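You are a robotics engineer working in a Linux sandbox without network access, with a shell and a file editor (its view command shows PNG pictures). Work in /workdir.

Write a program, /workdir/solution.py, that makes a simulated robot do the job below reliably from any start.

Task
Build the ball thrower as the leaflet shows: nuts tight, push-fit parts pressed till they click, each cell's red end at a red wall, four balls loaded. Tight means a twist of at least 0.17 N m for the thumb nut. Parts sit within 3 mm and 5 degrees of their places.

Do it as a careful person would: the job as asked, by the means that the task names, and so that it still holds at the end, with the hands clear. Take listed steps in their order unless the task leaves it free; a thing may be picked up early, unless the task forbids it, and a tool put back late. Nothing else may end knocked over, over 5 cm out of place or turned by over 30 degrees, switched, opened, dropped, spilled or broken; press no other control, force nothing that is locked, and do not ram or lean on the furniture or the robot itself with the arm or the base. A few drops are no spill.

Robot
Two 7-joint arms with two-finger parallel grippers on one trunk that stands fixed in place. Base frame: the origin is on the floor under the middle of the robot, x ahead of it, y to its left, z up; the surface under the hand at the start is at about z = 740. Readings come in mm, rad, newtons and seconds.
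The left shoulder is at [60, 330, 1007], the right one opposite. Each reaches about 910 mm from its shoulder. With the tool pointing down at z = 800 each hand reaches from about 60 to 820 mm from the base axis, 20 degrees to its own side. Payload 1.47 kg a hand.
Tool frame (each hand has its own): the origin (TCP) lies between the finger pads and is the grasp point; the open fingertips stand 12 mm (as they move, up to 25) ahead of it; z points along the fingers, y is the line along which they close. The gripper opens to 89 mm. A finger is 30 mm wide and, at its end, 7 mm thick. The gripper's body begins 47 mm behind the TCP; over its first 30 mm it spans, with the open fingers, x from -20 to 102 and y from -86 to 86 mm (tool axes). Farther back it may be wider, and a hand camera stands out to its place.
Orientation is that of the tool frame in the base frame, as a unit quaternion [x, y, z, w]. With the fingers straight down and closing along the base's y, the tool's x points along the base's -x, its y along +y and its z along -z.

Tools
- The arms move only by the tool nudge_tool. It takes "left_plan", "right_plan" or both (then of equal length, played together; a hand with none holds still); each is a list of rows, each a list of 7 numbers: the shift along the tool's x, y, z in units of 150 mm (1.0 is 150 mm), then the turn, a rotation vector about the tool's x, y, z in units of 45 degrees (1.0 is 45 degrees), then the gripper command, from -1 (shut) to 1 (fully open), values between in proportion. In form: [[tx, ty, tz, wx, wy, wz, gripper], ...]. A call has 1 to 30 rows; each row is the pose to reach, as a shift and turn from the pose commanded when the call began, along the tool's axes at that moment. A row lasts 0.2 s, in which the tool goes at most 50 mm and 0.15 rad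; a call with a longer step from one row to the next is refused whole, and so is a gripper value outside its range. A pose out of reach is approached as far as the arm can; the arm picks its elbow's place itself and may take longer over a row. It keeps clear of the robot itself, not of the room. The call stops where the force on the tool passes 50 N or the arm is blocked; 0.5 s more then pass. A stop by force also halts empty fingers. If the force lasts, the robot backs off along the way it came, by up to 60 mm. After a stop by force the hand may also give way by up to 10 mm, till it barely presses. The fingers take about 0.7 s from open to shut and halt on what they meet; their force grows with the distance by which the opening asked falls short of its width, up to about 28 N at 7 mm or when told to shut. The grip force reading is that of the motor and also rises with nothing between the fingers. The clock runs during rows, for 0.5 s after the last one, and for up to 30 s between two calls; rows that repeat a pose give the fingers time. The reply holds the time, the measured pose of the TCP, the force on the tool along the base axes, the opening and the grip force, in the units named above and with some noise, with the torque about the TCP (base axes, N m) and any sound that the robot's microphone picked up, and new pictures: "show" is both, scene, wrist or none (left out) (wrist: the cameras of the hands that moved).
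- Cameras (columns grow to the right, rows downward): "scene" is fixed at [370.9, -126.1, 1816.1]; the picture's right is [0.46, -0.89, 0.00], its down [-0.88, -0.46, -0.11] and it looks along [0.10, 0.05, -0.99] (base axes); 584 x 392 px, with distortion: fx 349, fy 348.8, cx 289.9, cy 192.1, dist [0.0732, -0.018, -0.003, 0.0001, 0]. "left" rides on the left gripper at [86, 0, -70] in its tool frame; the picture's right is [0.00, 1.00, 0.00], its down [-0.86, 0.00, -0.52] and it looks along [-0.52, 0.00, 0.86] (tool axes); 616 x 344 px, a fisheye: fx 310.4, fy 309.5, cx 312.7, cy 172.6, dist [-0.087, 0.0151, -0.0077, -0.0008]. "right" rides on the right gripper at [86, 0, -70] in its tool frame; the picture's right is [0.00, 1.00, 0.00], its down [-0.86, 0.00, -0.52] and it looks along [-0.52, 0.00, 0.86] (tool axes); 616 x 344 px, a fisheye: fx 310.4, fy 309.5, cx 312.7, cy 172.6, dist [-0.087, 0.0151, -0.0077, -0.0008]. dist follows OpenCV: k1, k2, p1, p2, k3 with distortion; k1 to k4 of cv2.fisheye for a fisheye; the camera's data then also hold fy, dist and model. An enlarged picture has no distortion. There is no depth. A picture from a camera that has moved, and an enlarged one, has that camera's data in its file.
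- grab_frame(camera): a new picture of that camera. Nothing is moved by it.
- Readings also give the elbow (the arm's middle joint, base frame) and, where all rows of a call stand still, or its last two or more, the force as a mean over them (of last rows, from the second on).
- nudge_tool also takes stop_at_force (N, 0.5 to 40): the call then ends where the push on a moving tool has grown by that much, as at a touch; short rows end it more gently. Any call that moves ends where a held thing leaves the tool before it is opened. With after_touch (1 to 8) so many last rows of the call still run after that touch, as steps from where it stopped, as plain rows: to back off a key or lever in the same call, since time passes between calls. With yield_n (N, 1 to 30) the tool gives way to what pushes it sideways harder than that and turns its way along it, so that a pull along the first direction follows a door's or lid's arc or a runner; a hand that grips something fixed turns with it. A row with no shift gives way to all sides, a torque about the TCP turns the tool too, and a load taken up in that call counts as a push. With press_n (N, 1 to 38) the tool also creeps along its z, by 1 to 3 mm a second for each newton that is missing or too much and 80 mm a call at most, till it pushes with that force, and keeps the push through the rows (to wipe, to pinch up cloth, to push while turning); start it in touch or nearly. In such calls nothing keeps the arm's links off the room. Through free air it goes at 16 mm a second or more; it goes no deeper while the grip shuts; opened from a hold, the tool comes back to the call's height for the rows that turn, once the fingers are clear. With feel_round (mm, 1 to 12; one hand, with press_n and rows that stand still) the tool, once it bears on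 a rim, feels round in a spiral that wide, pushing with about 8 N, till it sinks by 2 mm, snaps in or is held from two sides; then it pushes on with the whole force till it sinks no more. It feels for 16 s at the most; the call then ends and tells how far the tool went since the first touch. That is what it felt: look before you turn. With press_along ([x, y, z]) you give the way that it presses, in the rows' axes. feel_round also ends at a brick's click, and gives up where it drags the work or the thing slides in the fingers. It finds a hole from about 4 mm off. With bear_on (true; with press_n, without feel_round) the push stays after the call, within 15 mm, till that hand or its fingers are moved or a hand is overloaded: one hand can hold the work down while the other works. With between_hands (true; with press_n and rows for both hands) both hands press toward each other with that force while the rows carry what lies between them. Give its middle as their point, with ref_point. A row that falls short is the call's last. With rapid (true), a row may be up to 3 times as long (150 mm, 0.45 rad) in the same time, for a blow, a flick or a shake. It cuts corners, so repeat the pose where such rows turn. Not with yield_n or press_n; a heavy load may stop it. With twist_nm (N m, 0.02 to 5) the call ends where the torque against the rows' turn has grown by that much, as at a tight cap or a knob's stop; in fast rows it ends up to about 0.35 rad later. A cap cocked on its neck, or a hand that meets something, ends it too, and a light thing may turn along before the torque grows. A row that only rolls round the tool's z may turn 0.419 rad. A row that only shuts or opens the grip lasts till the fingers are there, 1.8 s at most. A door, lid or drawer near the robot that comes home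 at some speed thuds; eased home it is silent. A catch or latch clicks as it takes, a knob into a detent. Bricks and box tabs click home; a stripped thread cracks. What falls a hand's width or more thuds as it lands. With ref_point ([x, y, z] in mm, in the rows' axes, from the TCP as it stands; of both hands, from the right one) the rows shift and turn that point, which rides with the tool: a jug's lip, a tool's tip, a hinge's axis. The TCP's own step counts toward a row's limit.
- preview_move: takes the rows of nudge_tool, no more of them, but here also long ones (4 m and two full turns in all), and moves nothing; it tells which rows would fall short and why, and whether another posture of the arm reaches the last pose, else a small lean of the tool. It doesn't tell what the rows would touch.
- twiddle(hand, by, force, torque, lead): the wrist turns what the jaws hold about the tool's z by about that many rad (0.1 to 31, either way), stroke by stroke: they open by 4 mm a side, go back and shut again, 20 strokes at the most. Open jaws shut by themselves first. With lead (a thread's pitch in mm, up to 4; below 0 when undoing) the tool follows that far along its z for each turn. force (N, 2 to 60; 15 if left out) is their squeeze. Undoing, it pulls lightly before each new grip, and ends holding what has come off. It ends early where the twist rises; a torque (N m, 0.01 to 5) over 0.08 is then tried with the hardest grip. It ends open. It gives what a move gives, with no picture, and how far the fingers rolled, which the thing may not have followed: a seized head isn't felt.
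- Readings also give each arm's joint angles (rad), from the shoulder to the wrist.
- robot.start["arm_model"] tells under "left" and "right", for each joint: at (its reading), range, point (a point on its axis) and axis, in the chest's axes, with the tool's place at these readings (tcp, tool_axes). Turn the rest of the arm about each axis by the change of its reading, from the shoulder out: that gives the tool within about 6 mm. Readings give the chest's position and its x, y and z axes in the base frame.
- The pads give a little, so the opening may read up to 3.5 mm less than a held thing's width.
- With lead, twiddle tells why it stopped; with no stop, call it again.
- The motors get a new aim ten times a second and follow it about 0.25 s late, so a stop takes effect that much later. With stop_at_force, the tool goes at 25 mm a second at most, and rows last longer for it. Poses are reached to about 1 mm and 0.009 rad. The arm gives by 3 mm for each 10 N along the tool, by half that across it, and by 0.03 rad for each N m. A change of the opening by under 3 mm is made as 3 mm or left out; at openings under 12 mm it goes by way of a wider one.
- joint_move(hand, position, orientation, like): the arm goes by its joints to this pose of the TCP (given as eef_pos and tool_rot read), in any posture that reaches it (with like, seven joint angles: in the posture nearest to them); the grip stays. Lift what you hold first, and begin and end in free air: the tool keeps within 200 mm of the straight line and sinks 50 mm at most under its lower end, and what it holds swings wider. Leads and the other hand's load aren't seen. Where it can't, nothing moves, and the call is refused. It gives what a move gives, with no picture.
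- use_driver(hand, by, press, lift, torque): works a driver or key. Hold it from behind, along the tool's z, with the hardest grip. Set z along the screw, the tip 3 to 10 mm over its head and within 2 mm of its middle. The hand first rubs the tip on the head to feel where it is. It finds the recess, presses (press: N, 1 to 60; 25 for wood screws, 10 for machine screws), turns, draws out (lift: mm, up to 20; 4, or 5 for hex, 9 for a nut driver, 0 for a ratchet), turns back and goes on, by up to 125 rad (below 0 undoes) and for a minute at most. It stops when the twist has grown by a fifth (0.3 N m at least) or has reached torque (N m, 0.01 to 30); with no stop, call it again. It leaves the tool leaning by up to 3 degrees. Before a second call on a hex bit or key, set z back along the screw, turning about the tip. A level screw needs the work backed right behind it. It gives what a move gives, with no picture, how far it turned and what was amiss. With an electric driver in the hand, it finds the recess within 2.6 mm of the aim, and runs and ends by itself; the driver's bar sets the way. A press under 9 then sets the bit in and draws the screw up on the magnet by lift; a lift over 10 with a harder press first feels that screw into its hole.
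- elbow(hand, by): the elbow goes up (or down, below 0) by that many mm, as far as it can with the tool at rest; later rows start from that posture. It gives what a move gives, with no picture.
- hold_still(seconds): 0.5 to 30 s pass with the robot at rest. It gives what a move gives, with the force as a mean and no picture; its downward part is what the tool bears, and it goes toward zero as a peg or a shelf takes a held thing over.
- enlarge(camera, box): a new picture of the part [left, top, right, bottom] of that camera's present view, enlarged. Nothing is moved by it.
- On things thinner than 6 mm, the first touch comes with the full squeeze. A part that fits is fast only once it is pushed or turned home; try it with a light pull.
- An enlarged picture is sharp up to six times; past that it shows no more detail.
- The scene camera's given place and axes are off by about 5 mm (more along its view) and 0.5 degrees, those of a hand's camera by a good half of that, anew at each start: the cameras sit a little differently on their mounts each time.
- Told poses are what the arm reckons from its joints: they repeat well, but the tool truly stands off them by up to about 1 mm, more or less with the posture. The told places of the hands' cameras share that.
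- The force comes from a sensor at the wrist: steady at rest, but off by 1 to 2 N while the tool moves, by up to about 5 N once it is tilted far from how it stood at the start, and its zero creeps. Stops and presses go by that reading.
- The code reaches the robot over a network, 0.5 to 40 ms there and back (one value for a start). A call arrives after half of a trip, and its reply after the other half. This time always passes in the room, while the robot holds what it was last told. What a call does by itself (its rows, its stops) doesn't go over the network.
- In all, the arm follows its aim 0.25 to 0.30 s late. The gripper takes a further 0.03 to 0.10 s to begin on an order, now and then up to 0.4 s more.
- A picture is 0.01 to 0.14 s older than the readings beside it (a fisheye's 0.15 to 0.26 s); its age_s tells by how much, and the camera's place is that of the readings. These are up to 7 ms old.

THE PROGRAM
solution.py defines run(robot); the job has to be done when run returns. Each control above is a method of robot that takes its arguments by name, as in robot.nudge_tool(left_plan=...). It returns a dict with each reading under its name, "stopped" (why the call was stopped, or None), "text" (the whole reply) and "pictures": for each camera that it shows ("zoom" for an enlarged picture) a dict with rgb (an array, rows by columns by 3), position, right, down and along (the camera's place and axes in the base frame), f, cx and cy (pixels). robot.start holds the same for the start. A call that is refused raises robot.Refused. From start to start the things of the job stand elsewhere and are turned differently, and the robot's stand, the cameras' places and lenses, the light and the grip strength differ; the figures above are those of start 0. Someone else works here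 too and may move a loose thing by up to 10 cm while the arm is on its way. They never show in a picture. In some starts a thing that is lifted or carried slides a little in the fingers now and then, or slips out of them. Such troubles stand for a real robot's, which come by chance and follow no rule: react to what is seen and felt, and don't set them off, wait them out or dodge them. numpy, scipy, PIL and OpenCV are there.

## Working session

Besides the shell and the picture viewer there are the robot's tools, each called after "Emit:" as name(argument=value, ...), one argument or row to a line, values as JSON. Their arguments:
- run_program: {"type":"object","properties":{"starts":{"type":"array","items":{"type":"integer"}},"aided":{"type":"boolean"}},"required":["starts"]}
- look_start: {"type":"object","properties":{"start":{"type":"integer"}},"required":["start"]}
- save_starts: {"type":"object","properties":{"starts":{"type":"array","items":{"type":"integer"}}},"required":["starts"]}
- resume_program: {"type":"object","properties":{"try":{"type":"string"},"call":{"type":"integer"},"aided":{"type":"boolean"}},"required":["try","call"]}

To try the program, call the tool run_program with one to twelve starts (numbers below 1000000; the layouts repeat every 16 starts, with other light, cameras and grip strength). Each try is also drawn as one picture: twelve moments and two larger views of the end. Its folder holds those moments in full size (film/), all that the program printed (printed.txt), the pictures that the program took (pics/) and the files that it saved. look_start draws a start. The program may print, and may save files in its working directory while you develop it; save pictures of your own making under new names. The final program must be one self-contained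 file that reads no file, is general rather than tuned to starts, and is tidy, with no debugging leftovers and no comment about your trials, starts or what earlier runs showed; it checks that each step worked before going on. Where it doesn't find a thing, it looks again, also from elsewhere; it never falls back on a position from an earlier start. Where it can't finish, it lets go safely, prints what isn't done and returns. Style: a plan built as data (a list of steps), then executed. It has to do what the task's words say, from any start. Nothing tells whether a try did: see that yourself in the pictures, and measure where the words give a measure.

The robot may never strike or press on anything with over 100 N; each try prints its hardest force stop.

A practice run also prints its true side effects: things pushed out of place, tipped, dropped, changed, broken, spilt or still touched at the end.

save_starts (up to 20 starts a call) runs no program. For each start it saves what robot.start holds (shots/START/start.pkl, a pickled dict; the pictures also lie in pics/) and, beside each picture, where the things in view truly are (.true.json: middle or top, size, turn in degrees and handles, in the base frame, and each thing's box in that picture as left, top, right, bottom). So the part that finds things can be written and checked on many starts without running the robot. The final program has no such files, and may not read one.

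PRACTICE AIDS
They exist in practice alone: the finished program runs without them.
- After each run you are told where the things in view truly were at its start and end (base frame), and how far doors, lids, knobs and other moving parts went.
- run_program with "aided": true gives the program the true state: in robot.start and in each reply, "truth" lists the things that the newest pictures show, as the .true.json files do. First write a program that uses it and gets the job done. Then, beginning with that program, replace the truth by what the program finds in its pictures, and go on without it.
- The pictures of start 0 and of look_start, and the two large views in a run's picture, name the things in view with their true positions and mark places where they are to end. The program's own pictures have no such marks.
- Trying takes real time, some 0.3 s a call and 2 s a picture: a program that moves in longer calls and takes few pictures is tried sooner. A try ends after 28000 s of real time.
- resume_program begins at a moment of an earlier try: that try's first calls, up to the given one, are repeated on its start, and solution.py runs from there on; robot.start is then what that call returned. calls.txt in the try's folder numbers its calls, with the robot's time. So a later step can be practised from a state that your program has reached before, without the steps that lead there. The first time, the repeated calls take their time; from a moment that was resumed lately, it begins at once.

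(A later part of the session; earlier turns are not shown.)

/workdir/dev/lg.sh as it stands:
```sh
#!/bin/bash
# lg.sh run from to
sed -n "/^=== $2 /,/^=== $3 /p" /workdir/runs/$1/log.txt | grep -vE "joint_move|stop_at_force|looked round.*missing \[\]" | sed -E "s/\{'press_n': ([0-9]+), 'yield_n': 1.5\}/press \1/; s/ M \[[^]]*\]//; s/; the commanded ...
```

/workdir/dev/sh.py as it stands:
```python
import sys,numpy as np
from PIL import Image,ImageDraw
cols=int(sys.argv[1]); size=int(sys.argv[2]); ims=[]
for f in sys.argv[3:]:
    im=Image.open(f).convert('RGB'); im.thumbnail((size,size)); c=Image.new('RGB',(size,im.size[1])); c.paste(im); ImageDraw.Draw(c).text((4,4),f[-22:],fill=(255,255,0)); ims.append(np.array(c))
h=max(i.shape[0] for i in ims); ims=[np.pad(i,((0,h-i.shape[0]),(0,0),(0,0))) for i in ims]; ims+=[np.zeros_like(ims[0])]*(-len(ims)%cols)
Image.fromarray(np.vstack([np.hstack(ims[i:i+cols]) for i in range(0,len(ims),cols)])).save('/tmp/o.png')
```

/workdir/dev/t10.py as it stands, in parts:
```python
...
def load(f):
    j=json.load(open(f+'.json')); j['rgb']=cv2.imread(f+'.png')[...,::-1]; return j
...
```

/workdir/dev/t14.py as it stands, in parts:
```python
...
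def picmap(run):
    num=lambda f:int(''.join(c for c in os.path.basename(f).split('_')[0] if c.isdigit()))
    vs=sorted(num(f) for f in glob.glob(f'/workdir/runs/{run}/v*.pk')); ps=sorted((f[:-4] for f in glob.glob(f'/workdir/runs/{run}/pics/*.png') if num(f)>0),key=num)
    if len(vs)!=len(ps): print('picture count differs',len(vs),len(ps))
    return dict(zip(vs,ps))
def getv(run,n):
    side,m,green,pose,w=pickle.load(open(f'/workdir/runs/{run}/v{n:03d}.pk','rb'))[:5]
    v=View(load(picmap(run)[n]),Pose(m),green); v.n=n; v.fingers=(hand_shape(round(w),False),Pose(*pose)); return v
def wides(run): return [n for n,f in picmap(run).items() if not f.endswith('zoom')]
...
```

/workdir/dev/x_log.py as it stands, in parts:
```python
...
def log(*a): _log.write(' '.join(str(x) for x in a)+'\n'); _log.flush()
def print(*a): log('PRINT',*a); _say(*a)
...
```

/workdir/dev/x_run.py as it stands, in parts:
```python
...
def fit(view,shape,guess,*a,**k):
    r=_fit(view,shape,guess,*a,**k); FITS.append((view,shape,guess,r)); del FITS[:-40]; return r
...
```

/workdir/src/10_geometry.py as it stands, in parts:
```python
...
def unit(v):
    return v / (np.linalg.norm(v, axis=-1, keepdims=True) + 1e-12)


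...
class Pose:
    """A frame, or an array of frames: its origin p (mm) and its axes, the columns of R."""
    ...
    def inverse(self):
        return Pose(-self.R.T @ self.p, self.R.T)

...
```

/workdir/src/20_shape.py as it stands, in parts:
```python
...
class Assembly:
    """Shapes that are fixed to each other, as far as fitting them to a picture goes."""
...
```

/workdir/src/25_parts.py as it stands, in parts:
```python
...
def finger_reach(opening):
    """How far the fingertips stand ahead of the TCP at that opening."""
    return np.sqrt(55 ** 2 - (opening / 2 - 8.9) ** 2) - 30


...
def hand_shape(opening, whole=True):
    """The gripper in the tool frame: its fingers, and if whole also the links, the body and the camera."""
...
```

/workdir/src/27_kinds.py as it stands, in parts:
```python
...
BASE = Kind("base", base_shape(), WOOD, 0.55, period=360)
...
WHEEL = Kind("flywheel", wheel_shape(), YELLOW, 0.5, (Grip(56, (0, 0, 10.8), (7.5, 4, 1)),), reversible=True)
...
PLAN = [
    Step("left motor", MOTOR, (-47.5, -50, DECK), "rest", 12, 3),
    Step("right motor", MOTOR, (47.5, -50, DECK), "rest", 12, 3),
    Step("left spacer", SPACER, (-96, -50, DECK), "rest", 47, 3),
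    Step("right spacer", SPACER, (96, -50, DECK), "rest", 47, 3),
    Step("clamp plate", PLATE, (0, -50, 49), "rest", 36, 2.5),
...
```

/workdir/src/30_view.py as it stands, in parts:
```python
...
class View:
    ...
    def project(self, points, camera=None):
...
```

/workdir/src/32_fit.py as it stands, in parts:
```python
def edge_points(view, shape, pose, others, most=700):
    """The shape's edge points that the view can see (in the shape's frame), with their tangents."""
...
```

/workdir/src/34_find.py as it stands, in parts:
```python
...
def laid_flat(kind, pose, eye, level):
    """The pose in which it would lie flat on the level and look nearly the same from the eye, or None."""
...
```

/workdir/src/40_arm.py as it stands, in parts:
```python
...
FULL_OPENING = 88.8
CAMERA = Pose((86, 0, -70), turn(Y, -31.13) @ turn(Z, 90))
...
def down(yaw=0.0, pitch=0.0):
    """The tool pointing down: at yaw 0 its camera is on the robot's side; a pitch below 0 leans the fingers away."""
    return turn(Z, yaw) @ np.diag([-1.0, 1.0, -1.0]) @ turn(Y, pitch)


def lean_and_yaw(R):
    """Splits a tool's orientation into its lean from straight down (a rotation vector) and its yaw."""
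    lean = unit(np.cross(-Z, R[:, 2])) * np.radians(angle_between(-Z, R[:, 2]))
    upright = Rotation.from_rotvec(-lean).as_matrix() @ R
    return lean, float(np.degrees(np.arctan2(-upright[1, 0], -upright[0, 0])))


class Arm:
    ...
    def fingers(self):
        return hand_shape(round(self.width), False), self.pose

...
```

View /tmp/o.png

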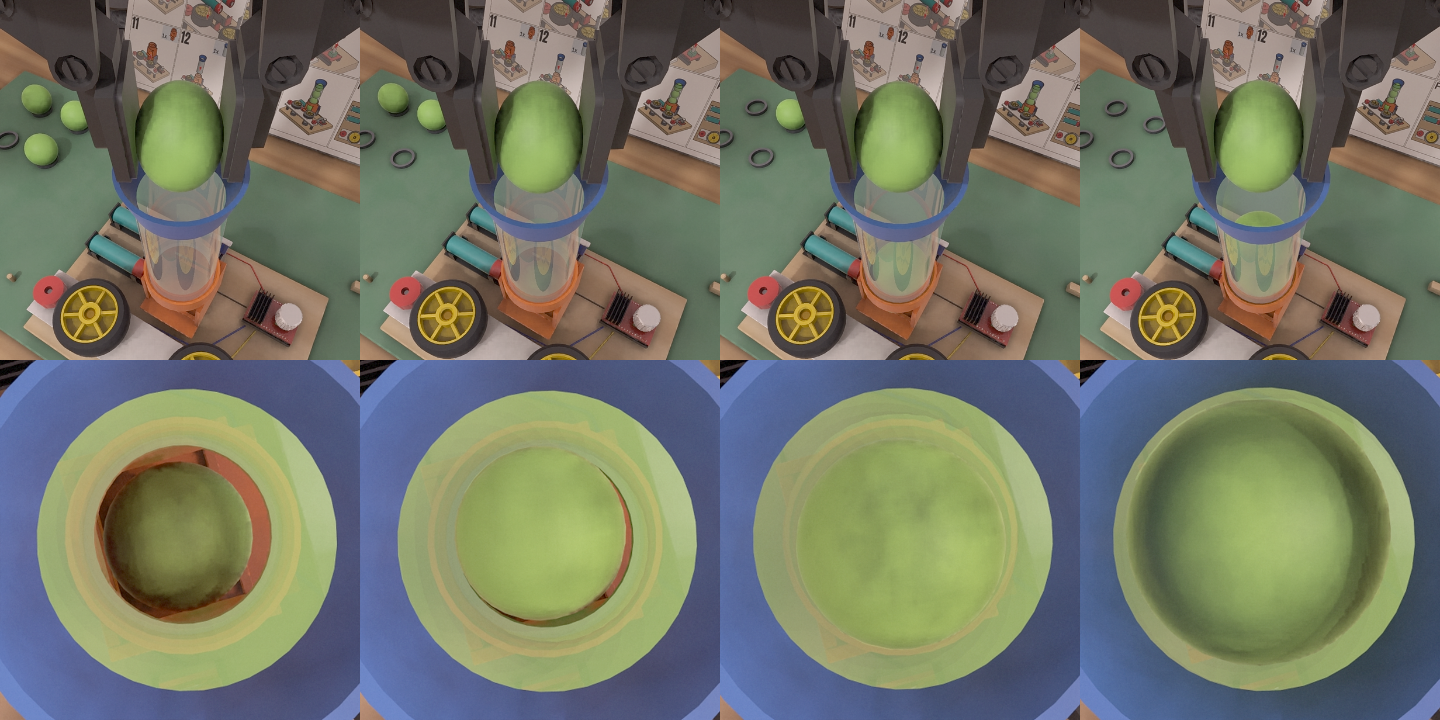

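```bash
cd /workdir && dev/lg.sh 021_start0 7 9 | head -70; dev/lg.sh 021_start13 7 9 | head -60
```

```text
=== 7 left flywheel after call 290 t=431.7 real 712
 plan right cost 3.4 lean 0 direct True from [334.43 159.33 0.8 ] up [-0. 0. 1.] cpu 0.2
 #294 located flywheel [334.76 160.19 22.02] flat True sup 0.63
 [448.2] picked w 46.4 in hand vs plan [ 0.22 2.48 0.5 0.1 -0.01 0.45] sup 0.23
 #299 base [-0.33 -0.49 0.74 -0.6 -0.01 0.01] sup 0.50 level 747.5
 #299 load moved [ 0.71 0.52 0.05 -1.34 0.06 -0.03] sup [0.27, 0.26] w 46.4
 touch at [-0.08 0.55 15.52 -0.2 -0.09 -0.1 ]
 #302 [459.2] press 7 F [-1. -0.2 7.5] w 55.1 | 
 pressed to [-0.37 0.86 15.32 -0.65 -0.28 -0.24]
 #303 [473.5] {'press_n': 22, 'feel_round': 2} F [0. 0.8 0.5] w 55.1 | : [1.8, 2.2, -17.9] / heard: snap /  7 (right hand): it sank and bears again, o
 pressed to [-2.42 2.81 -2.48 -1.07 -0.13 -1.08]
 #304 [475.5] press 1 F [-0.7 -0.2 2. ] w 55.1 | 
 pressed to [-2.52 2.81 -2.48 -1.11 -0.23 -1.08]
 inserted True clicked True off [-2.52 2.81 -2.48 -1.11 -0.23 -1.08]
 #307 base [-0.42 0.93 0.26 -0.13 0.14 -0.09] sup 0.45 level 747.5
 #307 [478.0] inspect fitted [ 0.26 -0.24 -0.16 0.06 -0.33 -0. ] sup 0.66 (1.33) match 0.75 view 1.00
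=== 8 right flywheel after call 307 t=478.0 real 775
 plan right cost 3.3 lean 0 direct True from [245.35 159.3 0.77] up [-0. -0. 1.] cpu 0.1
 #311 GONE flywheel [245.34 159.33 22.37]
 #312 identify flywheel at [170.58 171.26 0.48] up [ 0. -0. 1.] sup 0.53 match 0.80 flat True sure True cpu 0.3
PRINT right flywheel: the flywheel is not where it was
 plan right cost 3.3 lean 0 direct True from [170.58 171.26 0.48] up [ 0. -0. 1.] cpu 0.1
 #315 identify flywheel at [156.76 173.26 22.07] up [-0. 0. -1.] sup 0.63 match 0.73 flat True sure True cpu 0.9
 #315 located flywheel [156.76 173.26 22.07] flat True sup 0.63
 re-plan [11.53 7.87 -0. 0.15 -0.07 0. ]
 plan right cost 3.3 lean 0 direct True from [156.76 173.26 22.07] up [-0. -0. -1.] cpu 0.1
 #318 located flywheel [156.93 173.25 22.3 ] flat True sup 0.62
 [501.6] picked w 48.1 in hand vs plan [ 0.31 1.52 1.7 -0.04 -0.3 0.28] sup 0.22
 #323 base [ 0.45 -0.25 0.66 -0.45 0.06 0.02] sup 0.49 level 747.5
 #323 load moved [-0.17 0.3 0.09 0.33 -0.11 -0. ] sup [0.21] w 48.1
 touch at [-0.18 0.2 15.89 -0.32 -0.39 0.1 ]
 #326 [511.3] press 7 F [2. 2.5 0.6] w 55.9 | 
 pressed to [-1.57 0.84 6.39 -0.28 -0.28 -0. ]
 #327 [513.3] press 22 F [-0.6 0.1 19.6] w 55.9 | heard: snap
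 pressed to [-2.15 1.65 -2.41 -0.41 -0.6 0.1 ]
 #328 [515.2] press 1 F [2. 1.6 2. ] w 55.9 | 
 pressed to [-1.27 0.73 -2.31 -0.73 -0.48 0.1 ]
 inserted True clicked True off [-1.27 0.73 -2.31 -0.73 -0.48 0.1 ]
 #331 base [-0.06 -0.85 1.47 -0.61 0.14 0.21] sup 0.45 level 747.6
 #331 [517.8] inspect fitted [-0.17 -0.56 -1.4 -0.29 -0.69 -0. ] sup 0.69 (1.38) match 0.76 view 1.00
=== 9 front cell after call 331 t=517.8 real 840
=== 7 left flywheel after call 329 t=588.8 real 1013
 plan right cost 6.1 lean 10 direct True from [342.81 166.02 1.07] up [-0. 0.01 1. ] cpu 0.2
 #332 located flywheel [344.16 166.84 -0.96] flat True sup 0.48
 [597.8] picked w 47.2 in hand vs plan [-0.08 3.45 -1.4 -0.05 0.1 -0.06] sup 0.22
 #337 base [ 0. 0.72 -1.93 0. -0.05 -0.1 ] sup 0.44 level 747.7
 #337 load moved [ 0.71 0.29 0.02 0.23 -0.03 -0.08] sup [0.27, 0.25] w 47.2
 touch at [ 0.24 0.15 17.86 0.12 0.19 -0.03]
 #340 [608.7] press 7 F [1.9 2.8 0.6] w 55.2 | 
 pressed to [-0.96 0.15 10.76 -0.09 0.29 -0.01]
 #341 [626.9] {'press_n': 22, 'feel_round': 2} F [1.3 2. 8.2] w 55.2 | : [-0.5, -0.7, 0.0]
 pressed to [-0.46 0.19 1.16 -0.16 0.13 1.49]
 #342 [628.8] press 22 F [-0.8 -0.4 21.3] w 55.2 | heard: snap
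 pressed to [-1.09 0.44 -0.34 -0.09 0.19 0.61]
 #343 [630.8] press 1 F [1.8 0.8 1.3] w 55.2 | 
 pressed to [-0.81 -0.44 0.16 -0.18 0.09 0.1 ]
 inserted True clicked True off [-0.81 -0.44 0.16 -0.18 0.09 0.1 ]
 #346 base [-0.18 -1.19 -1.32 -0.28 0.29 0.3 ] sup 0.35 level 747.7
 #346 [633.2] inspect fitted [ 0.81 -0.54 -0.52 0.35 -0.33 0. ] sup 0.54 (1.08) match 0.81 view 1.00
=== 8 right flywheel after call 346 t=633.2 real 1094
 plan right cost 6.1 lean 10 direct True from [254.44 164.51 1.06] up [-0. 0. 1.] cpu 0.1
 #349 located flywheel [256.24 164.04 -3.9 ] flat False sup 0.25
 [642.6] picked w 48.0 in hand vs plan [ 0.95 -1.93 -4.96 1.12 -0.84 0.24] sup 0.23
 #354 base [-0.04 0.29 -0.38 0.25 0.16 -0.06] sup 0.37 level 747.6
 #354 load moved [-1.14 0.82 -0.22 0.18 -2.62 0.04] sup [0.21, 0.25] w 47.2
 touch at [-0.49 0.42 13.34 -0.02 -0.01 -0.02]
 #357 [652.5] press 7 F [-0.5 -0.5 6.4] w 55.2 | 
 pressed to [-0.68 0.31 13.24 -0.29 -0.03 0.05]
 #358 [669.2] {'press_n': 22, 'feel_round': 2} F [1.9 2.1 8.1] w 55.2 | : [-0.5, -0.9, 0.0]
 pressed to [ 0.05 -0.04 13.24 -0.78 -0.08 0.77]
 #359 [671.1] press 1 F [0. 0.5 1. ] w 55.2 | 
 pressed to [ 1.19 -1.65 13.54 0.18 0.15 -0. ]
 inserted False clicked False off [ 1.19 -1.65 13.54 0.18 0.15 -0. ]
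 #362 base [ 0.38 0.08 -1.03 -0.26 -0.07 -0.21] sup 0.35 level 747.6
 #362 load moved [ 2.79 1.93 -3.7 0.7 3.67 0.14] sup [0.23, 0.49] w 55.2
 touch at [-0.74 -0.07 15.73 0.12 0.21 -0.21]
 #365 [681.0] press 7 F [-0.6 -0.5 6. ] w 55.2 | 
 pressed to [-0.45 0.05 15.13 -0.13 0.21 -0.23]
 #366 [683.6] {'press_n': 22, 'feel_round': 3.5} F [-0.8 -0.5 2.2] w 55.2 | : [-0.4, -0.5, -15.5] / heard: snap /  7 (right hand): it sank and bears a
 pressed to [ 0.18 -0.29 -0.67 -0.25 -0.26 0.12]
 #367 [685.6] press 1 F [-0.6 0.1 1. ] w 55.2 | 
 pressed to [ 0.18 -0.29 -0.57 -0.41 -0.06 0.1 ]
 inserted True clicked True off [ 0.18 -0.29 -0.57 -0.41 -0.06 0.1 ]
 #370 base [ 0.39 0.25 -1.69 -0.28 -0.08 0.17] sup 0.45 level 747.6
 #370 [688.1] inspect fitted [-0.4 -0.76 0.4 0.52 -0.33 -0. ] sup 0.55 (1.09) match 0.73 view 1.00
=== 9 front cell after call 370 t=688.1 real 1211
```

```bash
cd /workdir/runs && python3 ../dev/sh.py 3 520 021_start13/o332_locate.jpg 021_start13/o349_locate.jpg 021_start13/o337_load.jpg 021_start13/o354_load.jpg 021_start13/o362_load.jpg 021_start0/o299_load.jpg
```

```text
(no output)
```

View /tmp/o.png

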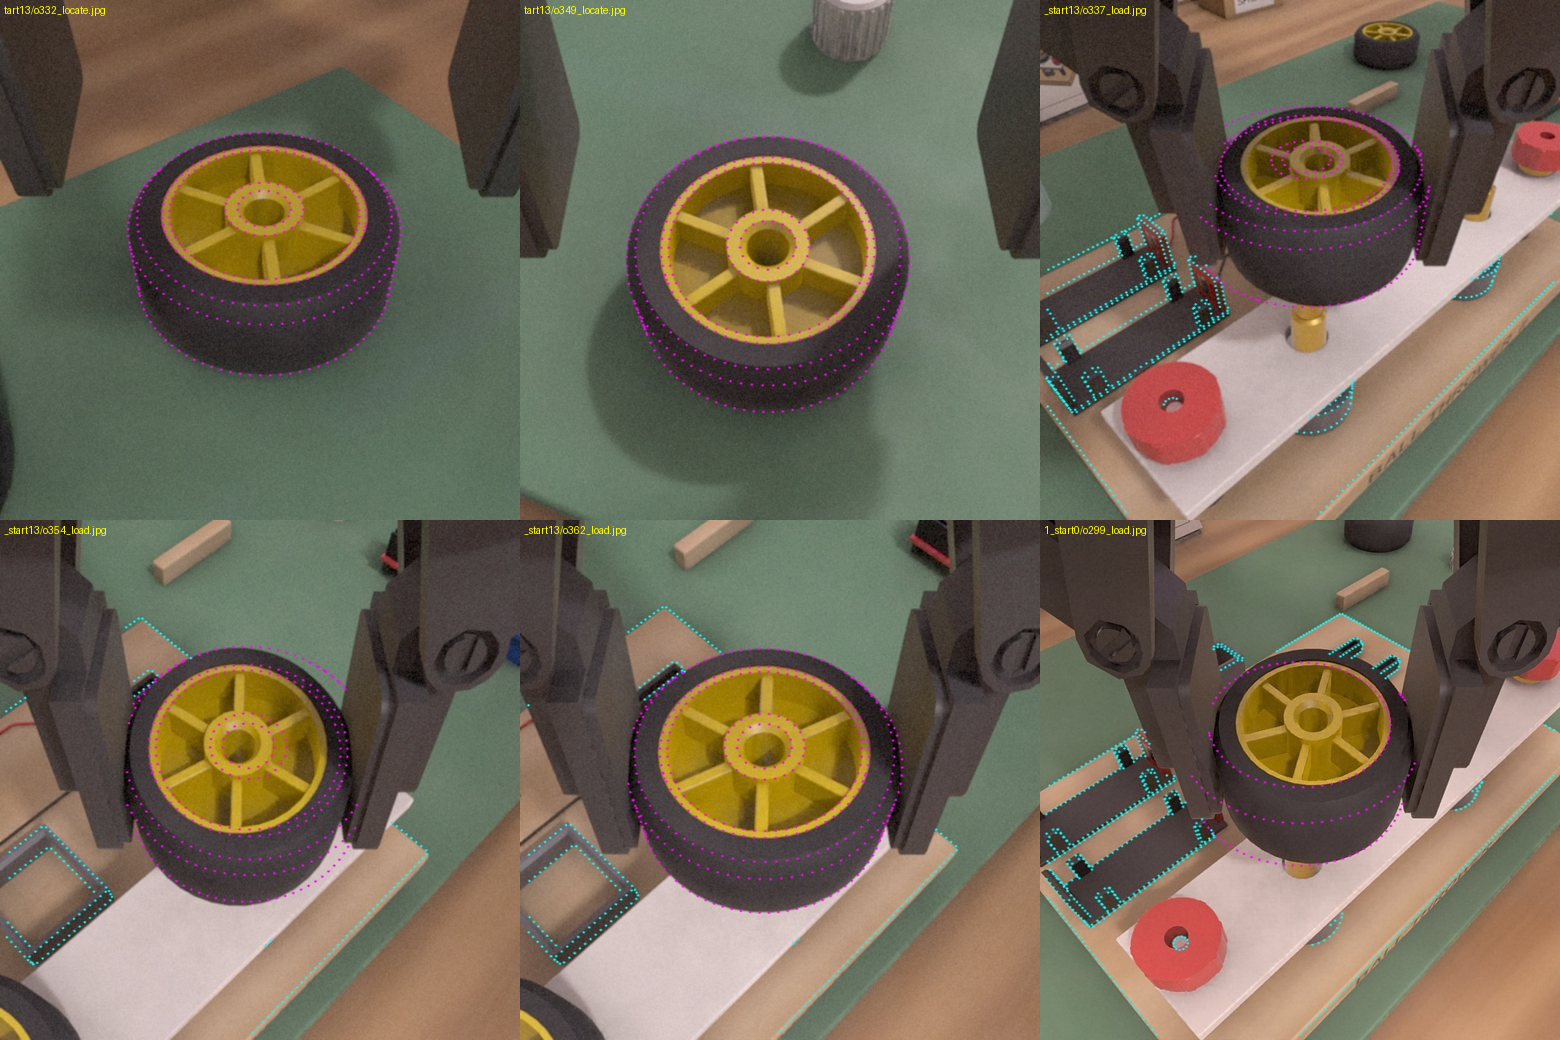

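```bash
cd /workdir && cat > /tmp/a.py <<'E'
exec(open('/workdir/dev/t14.py').read())
class Sq:
    def __init__(s,shape,M): s.shape,s.middle,s.M,s.B=shape,shape.middle,M,np.linalg.inv(M)
    def hides(s,p,e): return s.shape.hides((p-s.middle)@s.B+s.middle,(e-s.middle)@s.B+s.middle)
    def outline(s,e):
        p,t,r=s.shape.outline((e-s.middle)@s.B+s.middle); return (p-s.middle)@s.M+s.middle,unit(t@s.M),r
run='021_start13'; S=pickle.load(open(f'runs/{run}/state08.pk','rb')); B=Pose(*S['things'][0][1]); lev=np.median(S['levels']); print(np.array(S['levels']))
v=getv(run,349); W=[Pose(*t[1]) for t,k in zip(S['things'][1:],PLAN) if k.kind is WHEEL and t[0]=='loose'][0]
print(B.inverse()(W.p))
for dz in (-5,-4,-3,-2,-1,0,1,2):
    g=laid_flat(WHEEL,B*Pose((256.24,164.04,-3.9)),v.camera.p,lev+dz)
    p,q=fit(v,WHEEL.shape,g,(2,2,.1,.1,.1,5),[v.fingers],3); print(dz,B.inverse()(p.p),round(q,2))
g=laid_flat(WHEEL,W,v.camera.p,lev); p,q=fit(v,WHEEL.shape,g,(3,3,.1,.1,.1,5),[v.fingers],5); print('orig',B.inverse()(p.p),q)
p,q=fit(v,WHEEL.shape,W,(3,3,3,3,3,5),[v.fingers],5); print('free',B.inverse()(p.p),p.R[2],q)
for run,n,w in (('021_start13',354,47.2),('021_start0',299,46.4),('021_start0',323,48.1)):
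    v=getv(run,n); tool=v.fingers[1]
    g=tool*(Pose((0,0,10.8)+down()@[0,0,7.5-finger_reach(56)],down())).inverse()
    for sy,sx,sz in ((w/56,1,1),((w+1)/56,1,1),((w+2)/56,1,1),((w+1)/56,1.03,1),((w+1)/56,1.03,1.03),((w+1)/56,1.06,1.06),((w+1)/56,1.09,1.09)):
        p,q=fit(v,Sq(WHEEL.shape,np.diag([sx,sy,sz])),g,(3,1,3,.5,2,.5),[v.fingers],6,tool.R); print(n,round(sy,3),sx,sz,tool.inverse()(p.p)-tool.inverse()(g.p),round(q,2))
E
export OMP_NUM_THREADS=1; python3 /tmp/a.py; python3 - <<'E'
import json,glob,collections
S=collections.defaultdict(set)
for f in glob.glob('/workdir/shots/*/pics/*.true.json'):
    for t in json.load(open(f))['things']: S[t['name']].add(tuple(t.get('size',())))
for k,v in S.items(): print(k,sorted(v)[:6],len(v))
E
```

```text
[749.09 746.66 748.4  748.61 747.55 749.34 748.37 746.79 747.99 749.02 750.45 747.02 746.03 746.81 747.   747.15 749.06 748.17 747.79 747.8  747.74 747.84 747.84 747.78 747.74 747.69 748.77 748.81
 747.64 746.51 746.7  746.81 746.92 746.61 746.74 746.8  746.79 746.73 745.79 746.37]
[254.44 164.51   1.06]
-5 [256.29 163.88  -4.15] 0.53
-4 [256.23 164.05  -3.91] 0.54
-3 [256.15 164.31  -3.51] 0.52
-2 [255.95 164.76  -2.88] 0.47
-1 [255.73 166.07  -1.24] 0.27
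0 [255.26 167.2    0.21] 0.26
1 [255.   167.59   0.84] 0.27
2 [254.49 168.38   1.98] 0.2
orig [255.12 167.17   0.27] 0.27107186846241726
free [256.24 164.03  -3.89] [-0. -0.  1.] 0.5498629457963652
354 0.843 1 1 [-0.25  0.71  0.78] 0.39
354 0.861 1 1 [-1.97  0.73  2.09] 0.54
354 0.879 1 1 [-3.22  0.74  3.03] 0.47
354 0.861 1.03 1 [-1.36  0.83  2.12] 0.48
354 0.861 1.03 1.03 [-1.46  0.69  2.48] 0.47
354 0.861 1.06 1.06 [-0.45  0.69  2.52] 0.46
354 0.861 1.09 1.09 [-0.13  0.87  2.96] 0.41
299 0.829 1 1 [ 1.98 -0.5  -0.62] 0.47
299 0.846 1 1 [ 0.39 -0.47  0.61] 0.55
299 0.864 1 1 [-1.26 -0.55  1.87] 0.46
299 0.846 1.03 1 [ 0.19 -0.53  0.97] 0.47
299 0.846 1.03 1.03 [ 0.57 -0.54  1.05] 0.47
299 0.846 1.06 1.06 [ 0.63 -0.55  1.57] 0.44
299 0.846 1.09 1.09 [ 0.82 -0.41  2.02] 0.42
323 0.859 1 1 [-0.26 -0.67  1.67] 0.55
323 0.877 1 1 [-1.76 -0.71  2.85] 0.46
323 0.895 1 1 [-3.79 -0.75  4.34] 0.43
323 0.877 1.03 1 [-1.97 -0.71  3.23] 0.54
323 0.877 1.03 1.03 [-2.41 -0.71  3.82] 0.5
323 0.877 1.06 1.06 [-1.82 -0.76  4.02] 0.45
323 0.877 1.09 1.09 [-1.2  -0.5   4.17] 0.43
thrower base [(240.0, 170.0, 65.0)] 1
clamp plate [(218.0, 42.0, 5.0)] 1
motor [(24.0, 24.0, 67.0)] 1
spacer [(15.0, 15.0, 31.0)] 1
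practice ball [(40.0, 40.0, 40.0)] 1
thumb nut [(25.0, 25.0, 15.0)] 1
flywheel [(56.0, 56.0, 22.0)] 1
lithium cell [(65.0, 18.0, 18.0)] 1
```

```bash
cd /workdir && cat > /tmp/a.py <<'E'
exec(open('/workdir/dev/t14.py').read())
import re
for run in ('021_start13','021_start0'):
    pm=picmap(run); print(run)
    # finger calibration on each wide picture with open fingers
    for n in wides(run)[:400]:
        side,m,green,pose,w=pickle.load(open(f'/workdir/runs/{run}/v{n:03d}.pk','rb'))[:5]
        if w<88 or n>330: continue
        v=getv(run,n); v.camera=v.told; tool=v.told*CAMERA.inverse()
        seen,q=fit(v,hand_shape(FULL_OPENING,False),tool,(3,3,3,.3,.3,.3),reach=9,axes=tool.R)
        print(' ',n,side,w,'mount',m,'now',(tool.p-seen.p)@v.told.R,round(q,2),'rot',np.degrees(Rotation.from_matrix(tool.R.T@seen.R).as_rotvec()))
    L=open(f'runs/{run}/log.txt').read(); k=0
    for line in L.splitlines():
        if line.startswith('=== '): k=int(line.split()[1])
        mm=re.match(r'  #(\d+) base',line)
        if mm and k<12:
            n=int(mm.group(1)); S=pickle.load(open(f'runs/{run}/state{k:02d}.pk','rb')); B=Pose(*S['things'][0][1])
            side=pickle.load(open(f'/workdir/runs/{run}/v{n:03d}.pk','rb'))[0]; v=getv(run,n)
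            sol=[(kk.shape,B.inverse()*Pose(*t[1])) for kk,t in zip([BASE]+[s.kind for s in PLAN],S['things']) if t[0]=='fitted']
            p,q=fit(v,Assembly([(BASE.shape,Pose())]+sol),B,(4,4,5,.3,.3,1),[v.fingers],6)
            if k in (0,1,4,7,8,9,11): print('  base',k,n,side,p.p,round(q,2),'eye',B.inverse()(v.camera.p).round())
E
export OMP_NUM_THREADS=1; python3 /tmp/a.py | cut -c1-170 | awk 'NR<200'
```

```text
021_start13
  2 left 88.8 mount [-0.98  3.33  0.41] now [-1.07  3.33  0.29] 0.51 rot [ 0.19  0.37 -0.36]
  4 right 88.8 mount [ 1.11 -1.68 -5.45] now [ 1.23 -1.63 -5.43] 0.6 rot [-0.11  0.16 -0.36]
  6 left 88.8 mount [-0.98  3.33  0.41] now [-1.25  3.32  0.34] 0.61 rot [0.42 0.07 0.6 ]
  21 left 88.8 mount [-0.98  3.33  0.41] now [-1.01  3.29  0.29] 0.55 rot [ 0.14 -0.12 -0.4 ]
  31 right 88.8 mount [ 1.11 -1.68 -5.45] now [ 1.07 -1.55 -5.47] 0.52 rot [0.08 0.5  0.01]
  173 left 88.8 mount [-0.98  3.33  0.41] now [-1.04  3.33  0.29] 0.59 rot [ 0.15  0.22 -0.32]
  base 0 40 right [653.29  34.03 746.67] 0.52 eye [-19.   2. 233.]
  base 0 44 left [650.97  31.2  748.41] 0.46 eye [ 47. -39. 217.]
  base 0 52 left [651.91  31.96 748.58] 0.33 eye [  13. -107.  149.]
  base 0 60 left [652.07  31.88 748.2 ] 0.36 eye [  13. -110.  164.]
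  base 1 68 left [652.91  32.1  749.29] 0.31 eye [ 107. -107.  150.]
  base 1 76 left [652.61  35.79 747.68] 0.34 eye [ 103. -109.  164.]
  base 4 121 right [652.8   43.43 746.51] 0.17 eye [-89. -48. 187.]
  base 4 129 right [652.38  43.39 745.6 ] 0.17 eye [-93. -46. 188.]
  base 4 137 right [652.17  43.78 746.75] 0.17 eye [-93. -47. 188.]
  base 4 156 right [652.48  43.67 746.96] 0.19 eye [-95. -45. 188.]
  base 4 162 right [651.96  43.9  747.17] 0.25 eye [-93. -45. 176.]
  base 7 337 right [647.56  45.85 745.91] 0.37 eye [-119. -126.  177.]
  base 7 346 right [646.85  45.83 745.87] 0.3 eye [-119. -125.  184.]
  base 8 354 right [647.35  45.46 744.93] 0.23 eye [ -8. -97. 214.]
  base 8 362 right [646.83  45.72 746.57] 0.25 eye [ -5. -95. 216.]
  base 8 370 right [646.9   45.37 746.1 ] 0.37 eye [  -6. -101.  214.]
  base 9 390 left [644.4   42.89 748.74] 0.48 eye [-30.  15. 178.]
  base 9 400 left [643.85  43.39 748.78] 0.67 eye [-29.  12. 186.]
  base 11 456 right [644.99  46.21 746.57] 0.5 eye [-14.  39. 139.]
  base 11 464 right [644.63  45.83 746.65] 0.57 eye [-22.  39. 153.]
  base 11 466 right [644.62  46.62 746.42] 0.53 eye [ 27. -27. 171.]
  base 11 472 right [644.8   46.48 747.08] 0.53 eye [ 27. -31. 181.]
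021_start0
  2 left 88.8 mount [-0.12  1.46 -3.57] now [-0.14  1.42 -3.58] 0.65 rot [0.06 0.4  0.06]
  4 right 88.8 mount [ 1.65 -0.39  1.13] now [ 1.75 -0.34  1.07] 0.68 rot [ 0.25  0.33 -0.1 ]
  6 right 88.8 mount [ 1.65 -0.39  1.13] now [ 1.69 -0.39  1.11] 0.69 rot [0.24 0.3  0.14]
  25 left 88.8 mount [-0.12  1.46 -3.57] now [-0.08  1.35 -3.65] 0.6 rot [ 0.04  0.3  -0.22]
  33 right 88.8 mount [ 1.65 -0.39  1.13] now [ 1.69 -0.4   1.08] 0.64 rot [0.25 0.22 0.02]
  39 right 88.8 mount [ 1.65 -0.39  1.13] now [ 1.72 -0.35  1.09] 0.7 rot [ 0.23  0.29 -0.11]
  41 right 88.8 mount [ 1.65 -0.39  1.13] now [ 1.58 -0.39  1.13] 0.66 rot [0.36 0.25 0.46]
  45 left 88.8 mount [-0.12  1.46 -3.57] now [-0.08  1.36 -3.59] 0.68 rot [ 0.02  0.31 -0.19]
  77 left 88.8 mount [-0.12  1.46 -3.57] now [-0.09  1.4  -3.64] 0.69 rot [ 0.01  0.35 -0.19]
  base 0 50 right [514.   -47.41 748.02] 0.59 eye [-14.  -3. 227.]
  base 0 54 left [513.6  -47.16 747.41] 0.61 eye [ 14.  -5. 230.]
  base 0 62 left [513.18 -47.3  747.13] 0.35 eye [  -5. -127.  153.]
  base 0 68 left [513.59 -47.16 747.54] 0.5 eye [  -5. -126.  166.]
  base 1 86 left [514.52 -46.73 747.15] 0.31 eye [  69. -136.  151.]
  base 1 93 left [513.89 -47.27 747.35] 0.36 eye [  69. -135.  165.]
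  base 4 131 right [514.07 -47.37 747.55] 0.2 eye [-85. -48. 182.]
  base 4 137 right [513.58 -47.1  748.19] 0.27 eye [-86. -50. 172.]
  base 7 299 right [509.51 -47.22 748.14] 0.4 eye [-106. -112.  188.]
  base 7 307 right [510.4  -46.61 747.76] 0.36 eye [-109. -109.  195.]
  base 8 323 right [510.2  -47.23 748.1 ] 0.32 eye [ -11. -110.  192.]
  base 8 331 right [509.28 -47.08 749.17] 0.36 eye [ -12. -111.  196.]
  base 9 339 right [509.62 -47.02 747.99] 0.42 eye [-178.   18.  129.]
  base 9 349 right [509.31 -47.52 747.98] 0.52 eye [-178.   17.  138.]
  base 9 353 left [509.06 -47.48 748.1 ] 0.52 eye [-36. -60. 163.]
  base 9 359 left [508.7  -47.53 747.8 ] 0.55 eye [-40. -64. 171.]
  base 11 387 right [507.89 -49.09 748.02] 0.43 eye [ -9.  40. 133.]
  base 11 395 right [507.13 -49.26 748.56] 0.55 eye [ -6.  38. 152.]
  base 11 397 right [507.07 -49.86 747.93] 0.63 eye [ 25. -21. 167.]
  base 11 403 right [507.06 -50.63 746.58] 0.54 eye [ 28. -25. 176.]
```

```bash
cd /workdir && cat > /tmp/a.py <<'E'
exec(open('/workdir/dev/t14.py').read())
import re
for run in ('021_start13','021_start0'):
    pm=picmap(run); print(run)
    L=open(f'runs/{run}/log.txt').read(); k=0
    for line in L.splitlines():
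        if line.startswith('=== '): k=int(line.split()[1])
        mm=re.match(r'  #(\d+) located (.*) \[(.*)\] flat',line)
        if mm and int(mm.group(1))<580:
            n=int(mm.group(1)); S=pickle.load(open(f'runs/{run}/state{k:02d}.pk','rb')); B=Pose(*S['things'][0][1]); kind=PLAN[k].kind
            at=B(np.array(mm.group(3).split(),float))
            side=pickle.load(open(f'/workdir/runs/{run}/v{n:03d}.pk','rb'))[0]; v=getv(run,n)
            g=min([Pose(*t[1]) for t,s in zip(S['things'][1:],PLAN) if s.kind is kind and t[1] is not None],key=lambda p:np.linalg.norm(p.p[:2]-at[:2]))
            if np.linalg.norm(g.p[:2]-at[:2])>10: continue
            g=Pose((*at[:2],g.p[2]),g.R)
            p,q=fit(v,kind.shape,g,(4,4,6,.3,.3,2),[v.fingers],6)
            print(' ',n,side,kind.name,'low %.1f'%(p(kind.shape.points)[:,2].min()-748),round(q,2),'dist %.0f'%np.linalg.norm(v.camera.p-p.p),'px',v.project(p(kind.shape.middle)).round(),'at',p.p.round(),'roll',round(lean_and_yaw(v.fingers[1].R)[1]))
E
export OMP_NUM_THREADS=1; python3 /tmp/a.py | cut -c1-170; cat runs/021_start13/pics/000_right.json runs/021_start13/pics/000_left.json | tr -d ' \n'; echo; cat runs/021_start13/pics/$(ls runs/021_start13/pics | grep zoom.json | head -1) | tr -d ' \n'
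```

```text
021_start13
  47 left motor low 1.5 0.57 dist 195 px [312. 265.] at [672. 260. 750.] roll 77
  63 left motor low 1.6 0.59 dist 196 px [305. 264.] at [668. 201. 750.] roll 46
  79 left spacer low 0.1 0.68 dist 166 px [315. 287.] at [604. 205. 748.] roll 50
  95 left spacer low -0.1 0.59 dist 160 px [273. 288.] at [607. 260. 748.] roll 68
  98 left spacer low -1.0 0.58 dist 167 px [302. 287.] at [608. 261. 747.] roll 68
  116 right clamp plate low 8.6 0.8 dist 155 px [308. 397.] at [ 676. -139.  757.] roll 176
  151 right clamp plate low 8.6 0.84 dist 147 px [317. 380.] at [ 686. -141.  757.] roll 176
  167 left thumb nut low 0.7 0.72 dist 152 px [304. 306.] at [621. 384. 749.] roll 74
  253 left thumb nut low 1.0 0.73 dist 151 px [317. 309.] at [617. 325. 749.] roll 76
  332 right flywheel low -1.8 0.55 dist 158 px [303. 324.] at [ 785. -311.  746.] roll -40
  349 right flywheel low -4.3 0.55 dist 166 px [321. 293.] at [ 790. -222.  744.] roll -161
  373 right cell low -1.9 0.68 dist 164 px [300. 292.] at [ 575. -292.  756.] roll -94
  385 left cell low -2.1 0.15 dist 166 px [284. 272.] at [ 571. -291.  755.] roll 68
  405 right cell low -2.8 0.7 dist 165 px [307. 308.] at [ 630. -296.  755.] roll -94
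  411 right cell low -2.4 0.67 dist 163 px [311. 300.] at [ 630. -296.  755.] roll -94
  417 right cell low -2.4 0.7 dist 165 px [308. 297.] at [ 630. -296.  755.] roll -94
  451 right control board low -1.1 0.45 dist 167 px [314. 312.] at [ 651. -222.  747.] roll -94
  475 right knob low -2.0 0.54 dist 161 px [302. 294.] at [ 713. -226.  746.] roll -54
  494 left servo low 1.9 0.68 dist 173 px [328. 242.] at [ 580. -210.  750.] roll 86
  510 left feeder low 1.5 0.57 dist 229 px [305. 244.] at [749. 200. 750.] roll 86
021_start0
  57 left motor low 0.1 0.64 dist 199 px [316. 263.] at [513. 123. 748.] roll 38
  71 left motor low -0.1 0.64 dist 200 px [312. 262.] at [512. 183. 748.] roll 28
  96 left spacer low -0.6 0.62 dist 170 px [317. 281.] at [447. 176. 747.] roll 54
  112 right spacer low -0.2 0.71 dist 165 px [325. 293.] at [449. 121. 748.] roll -16
  126 right clamp plate low 10.1 0.85 dist 139 px [308. 378.] at [ 554. -216.  758.] roll -178
  142 left thumb nut low -0.1 0.77 dist 155 px [318. 306.] at [448. 301. 748.] roll 72
  222 left thumb nut low -0.2 0.77 dist 156 px [318. 299.] at [450. 241. 748.] roll 51
  294 right flywheel low -0.1 0.58 dist 151 px [321. 309.] at [ 679. -378.  748.] roll -75
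  334 right cell low -0.4 0.79 dist 144 px [319. 335.] at [ 469. -379.  757.] roll -88
  364 right cell low -0.4 0.75 dist 147 px [318. 318.] at [ 524. -377.  757.] roll -88
  382 right control board low -0.6 0.46 dist 162 px [317. 296.] at [ 536. -302.  747.] roll -88
  406 right knob low -0.2 0.62 dist 152 px [328. 296.] at [ 599. -300.  748.] roll -61
  421 right servo low 0.0 0.67 dist 164 px [321. 289.] at [ 466. -294.  748.] roll -88
  439 left feeder low -0.1 0.66 dist 225 px [310. 257.] at [593. 130. 748.] roll 92
  465 left tube low -0.1 0.77 dist 242 px [311. 250.] at [676.  42. 748.] roll 49
  491 left ball low -0.8 0.91 dist 159 px [315. 291.] at [589. 275. 767.] roll 60
  513 left ball low -0.5 0.85 dist 157 px [313. 290.] at [591. 205. 767.] roll 60
  535 left ball low -0.6 0.92 dist 157 px [313. 295.] at [659. 277. 767.] roll 60
  568 left ball low -0.6 0.87 dist 157 px [315. 296.] at [661. 208. 767.] roll 60
{"position":[339.6,-182.2,1076.0],"right":[-0.0005,1.0,0.0011],"down":[0.8544,-0.0001,0.5197],"along":[0.5197,0.0012,-0.8544],"f":310.4,"cx":312.7,"cy":172.6,"fy":309.5,"dist":[-0.087,0.0151,-0.0077,-0.0008],"model":"fisheye","age_s":0.25}{"position":[305.2,245.7,1160.8],"right":[-0.0005,1.0,0.0008],"down":[0.8556,0.0,0.5176],"along":[0.5176,0.001,-0.8556],"f":310.4,"cx":312.7,"cy":172.6,"fy":309.5,"dist":[-0.087,0.0151,-0.0077,-0.0008],"model":"fisheye","age_s":0.197}
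{"position":[711.1,3.5,1085.2],"right":[-0.9673,-0.2537,0.003],"down":[-0.2426,0.9284,0.2818],"along":[-0.0743,0.2718,-0.9595],"f":516.6,"cx":174.1,"cy":411.6,"age_s":0.197}
```

```bash
cd /workdir && cat > /tmp/a.py <<'E'
exec(open('/workdir/dev/t14.py').read())
import re
for run in ('021_start13','021_start0'):
    pm=picmap(run); print(run)
    for n,f in pm.items():
        if n>520: break
        side,m,green,pose,w=pickle.load(open(f'/workdir/runs/{run}/v{n:03d}.pk','rb'))[:5]
        if w<45 or (w>88 and not f.endswith('zoom')): continue
        v=getv(run,n); tool=Pose(*pose); sh=hand_shape(w,False)
        P,T=edge_points(v,sh,tool,[])
        if len(P)<100 or abs(P[:,1].mean())>8: continue
        seen,q=fit(v,sh,tool,(3,3,3,.3,.3,.3),reach=5,axes=tool.R)
        if q>0.4: print(' ',n,side,f[-5:],w,'extra mount',(tool.p-seen.p)@v.told.R,'tool',tool.inverse()(seen.p),round(q,2),len(P))
E
export OMP_NUM_THREADS=1; python3 /tmp/a.py | cut -c1-170
```

```text
021_start13
  40 right _zoom 88.8 extra mount [-0.49  0.49 -0.02] tool [0.4  0.49 0.27] 0.55 178
  115 right right 56.0 extra mount [ 0.53 -0.08  0.45] tool [ 0.16 -0.53 -0.43] 0.53 206
  116 right _zoom 56.0 extra mount [ 0.31  0.21 -0.02] tool [ 0.17 -0.31  0.13] 0.6 206
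  150 right right 55.7 extra mount [0.4  0.49 0.22] tool [ 0.53 -0.4   0.06] 0.54 206
  151 right _zoom 55.7 extra mount [0.35 0.57 0.08] tool [ 0.53 -0.35  0.23] 0.59 206
  162 right _zoom 50.9 extra mount [-0.38  0.95 -0.18] tool [0.72 0.38 0.65] 0.57 202
  331 right right 69.6 extra mount [-0.63  0.54  0.25] tool [0.59 0.63 0.06] 0.59 206
  332 right _zoom 69.6 extra mount [-0.82  0.27 -0.15] tool [0.15 0.82 0.26] 0.73 106
  335 right _zoom 47.2 extra mount [-0.72 -0.03 -1.77] tool [-0.93  0.72  1.5 ] 0.44 206
  337 right _zoom 47.2 extra mount [-0.81 -0.04 -1.8 ] tool [-0.96  0.81  1.52] 0.44 206
  348 right right 70.1 extra mount [0.39 0.76 0.29] tool [ 0.8  -0.39  0.15] 0.58 206
  352 right _zoom 48.0 extra mount [ 0.38 -1.78  1.4 ] tool [-0.8  -0.38 -2.12] 0.42 206
  354 right _zoom 47.2 extra mount [-0.76  0.12 -1.22] tool [-0.53  0.76  1.11] 0.47 206
  362 right _zoom 55.2 extra mount [-0.68  0.05 -1.8 ] tool [-0.88  0.68  1.57] 0.45 206
  509 left _left 67.5 extra mount [-0.41  0.08  1.39] tool [ 0.78  0.41 -1.15] 0.6 206
  513 left _zoom 54.1 extra mount [-0.47 -0.15 -0.5 ] tool [-0.39  0.47  0.35] 0.43 206
  515 left _zoom 54.1 extra mount [-0.68 -0.64 -0.86] tool [-0.99  0.68  0.41] 0.43 206
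  517 left _zoom 54.1 extra mount [-0.23 -0.14 -0.41] tool [-0.34  0.23  0.28] 0.41 206
021_start0
  50 right _zoom 88.8 extra mount [ 0.26 -0.31 -0.14] tool [-0.34 -0.26 -0.04] 0.62 165
  54 left _zoom 88.8 extra mount [ 0.08 -0.15  0.42] tool [ 0.09 -0.08 -0.43] 0.62 184
  125 right right 55.9 extra mount [-0.12  0.25  0.24] tool [ 0.33  0.12 -0.08] 0.59 206
  126 right _zoom 55.9 extra mount [-0.26  0.04  0.23] tool [ 0.16  0.26 -0.18] 0.61 206
  137 right _zoom 50.8 extra mount [ 0.48  0.16 -0.2 ] tool [ 0.04 -0.48  0.25] 0.71 202
  293 right right 70.5 extra mount [ 0.28  0.23 -0.2 ] tool [ 0.1  -0.28  0.29] 0.7 206
  294 right _zoom 70.5 extra mount [ 0.06 -0.04 -0.32] tool [-0.2  -0.06  0.26] 0.71 104
  297 right _zoom 46.4 extra mount [ 0.35 -0.93 -0.71] tool [-1.16 -0.35  0.13] 0.41 206
  299 right _zoom 46.4 extra mount [ 0.28 -0.07 -1.23] tool [-0.69 -0.28  1.02] 0.42 206
  307 right _zoom 64.5 extra mount [ 0.34  0.3  -0.37] tool [ 0.06 -0.34  0.47] 0.64 103
  311 right right 69.9 extra mount [0.56 0.32 0.67] tool [ 0.62 -0.56 -0.41] 0.67 206
  314 right right 69.9 extra mount [0.91 0.53 0.47] tool [ 0.7  -0.91 -0.13] 0.66 206
  315 right _zoom 69.9 extra mount [0.73 0.2  0.28] tool [ 0.32 -0.73 -0.14] 0.66 106
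  317 right right 69.9 extra mount [0.71 0.27 0.78] tool [ 0.64 -0.71 -0.53] 0.69 206
  318 right _zoom 69.9 extra mount [0.38 0.06 0.79] tool [ 0.46 -0.38 -0.64] 0.66 113
  331 right _zoom 64.0 extra mount [ 0.6  -0.15 -0.24] tool [-0.25 -0.6   0.13] 0.7 100
  438 left _left 68.0 extra mount [ 0.18 -0.2   1.02] tool [ 0.35 -0.18 -0.98] 0.68 206
  442 left _zoom 54.0 extra mount [ 0.08 -0.45 -0.91] tool [-0.85 -0.08  0.55] 0.42 206
  444 left _zoom 54.0 extra mount [-0.3  -0.75 -1.13] tool [-1.22  0.3   0.59] 0.44 206
  450 left _zoom 62.1 extra mount [ 0.1  -0.38  0.21] tool [-0.22 -0.1  -0.37] 0.63 125
  464 left _left 72.1 extra mount [0.21 0.14 0.89] tool [ 0.58 -0.2  -0.69] 0.65 206
  468 left _zoom 57.5 extra mount [ 0.25 -0.39 -1.89] tool [-1.31 -0.26  1.41] 0.41 206
  470 left _zoom 57.5 extra mount [ 0.25 -0.07 -2.35] tool [-1.27 -0.25  1.97] 0.42 206
  476 left _zoom 65.9 extra mount [-0.59 -0.59  0.5 ] tool [-0.24  0.59 -0.73] 0.65 132
  480 right _zoom 47.2 extra mount [ 0.69  0.49 -0.34] tool [ 0.24 -0.69  0.54] 0.66 172
  486 right _zoom 45.9 extra mount [0.39 0.43 0.47] tool [ 0.62 -0.39 -0.18] 0.65 144
  490 left _left 54.0 extra mount [ 0.3  -0.05  1.33] tool [ 0.65 -0.3  -1.16] 0.69 206
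  512 left _left 54.0 extra mount [0.05 0.05 0.95] tool [ 0.53 -0.05 -0.79] 0.66 206
```

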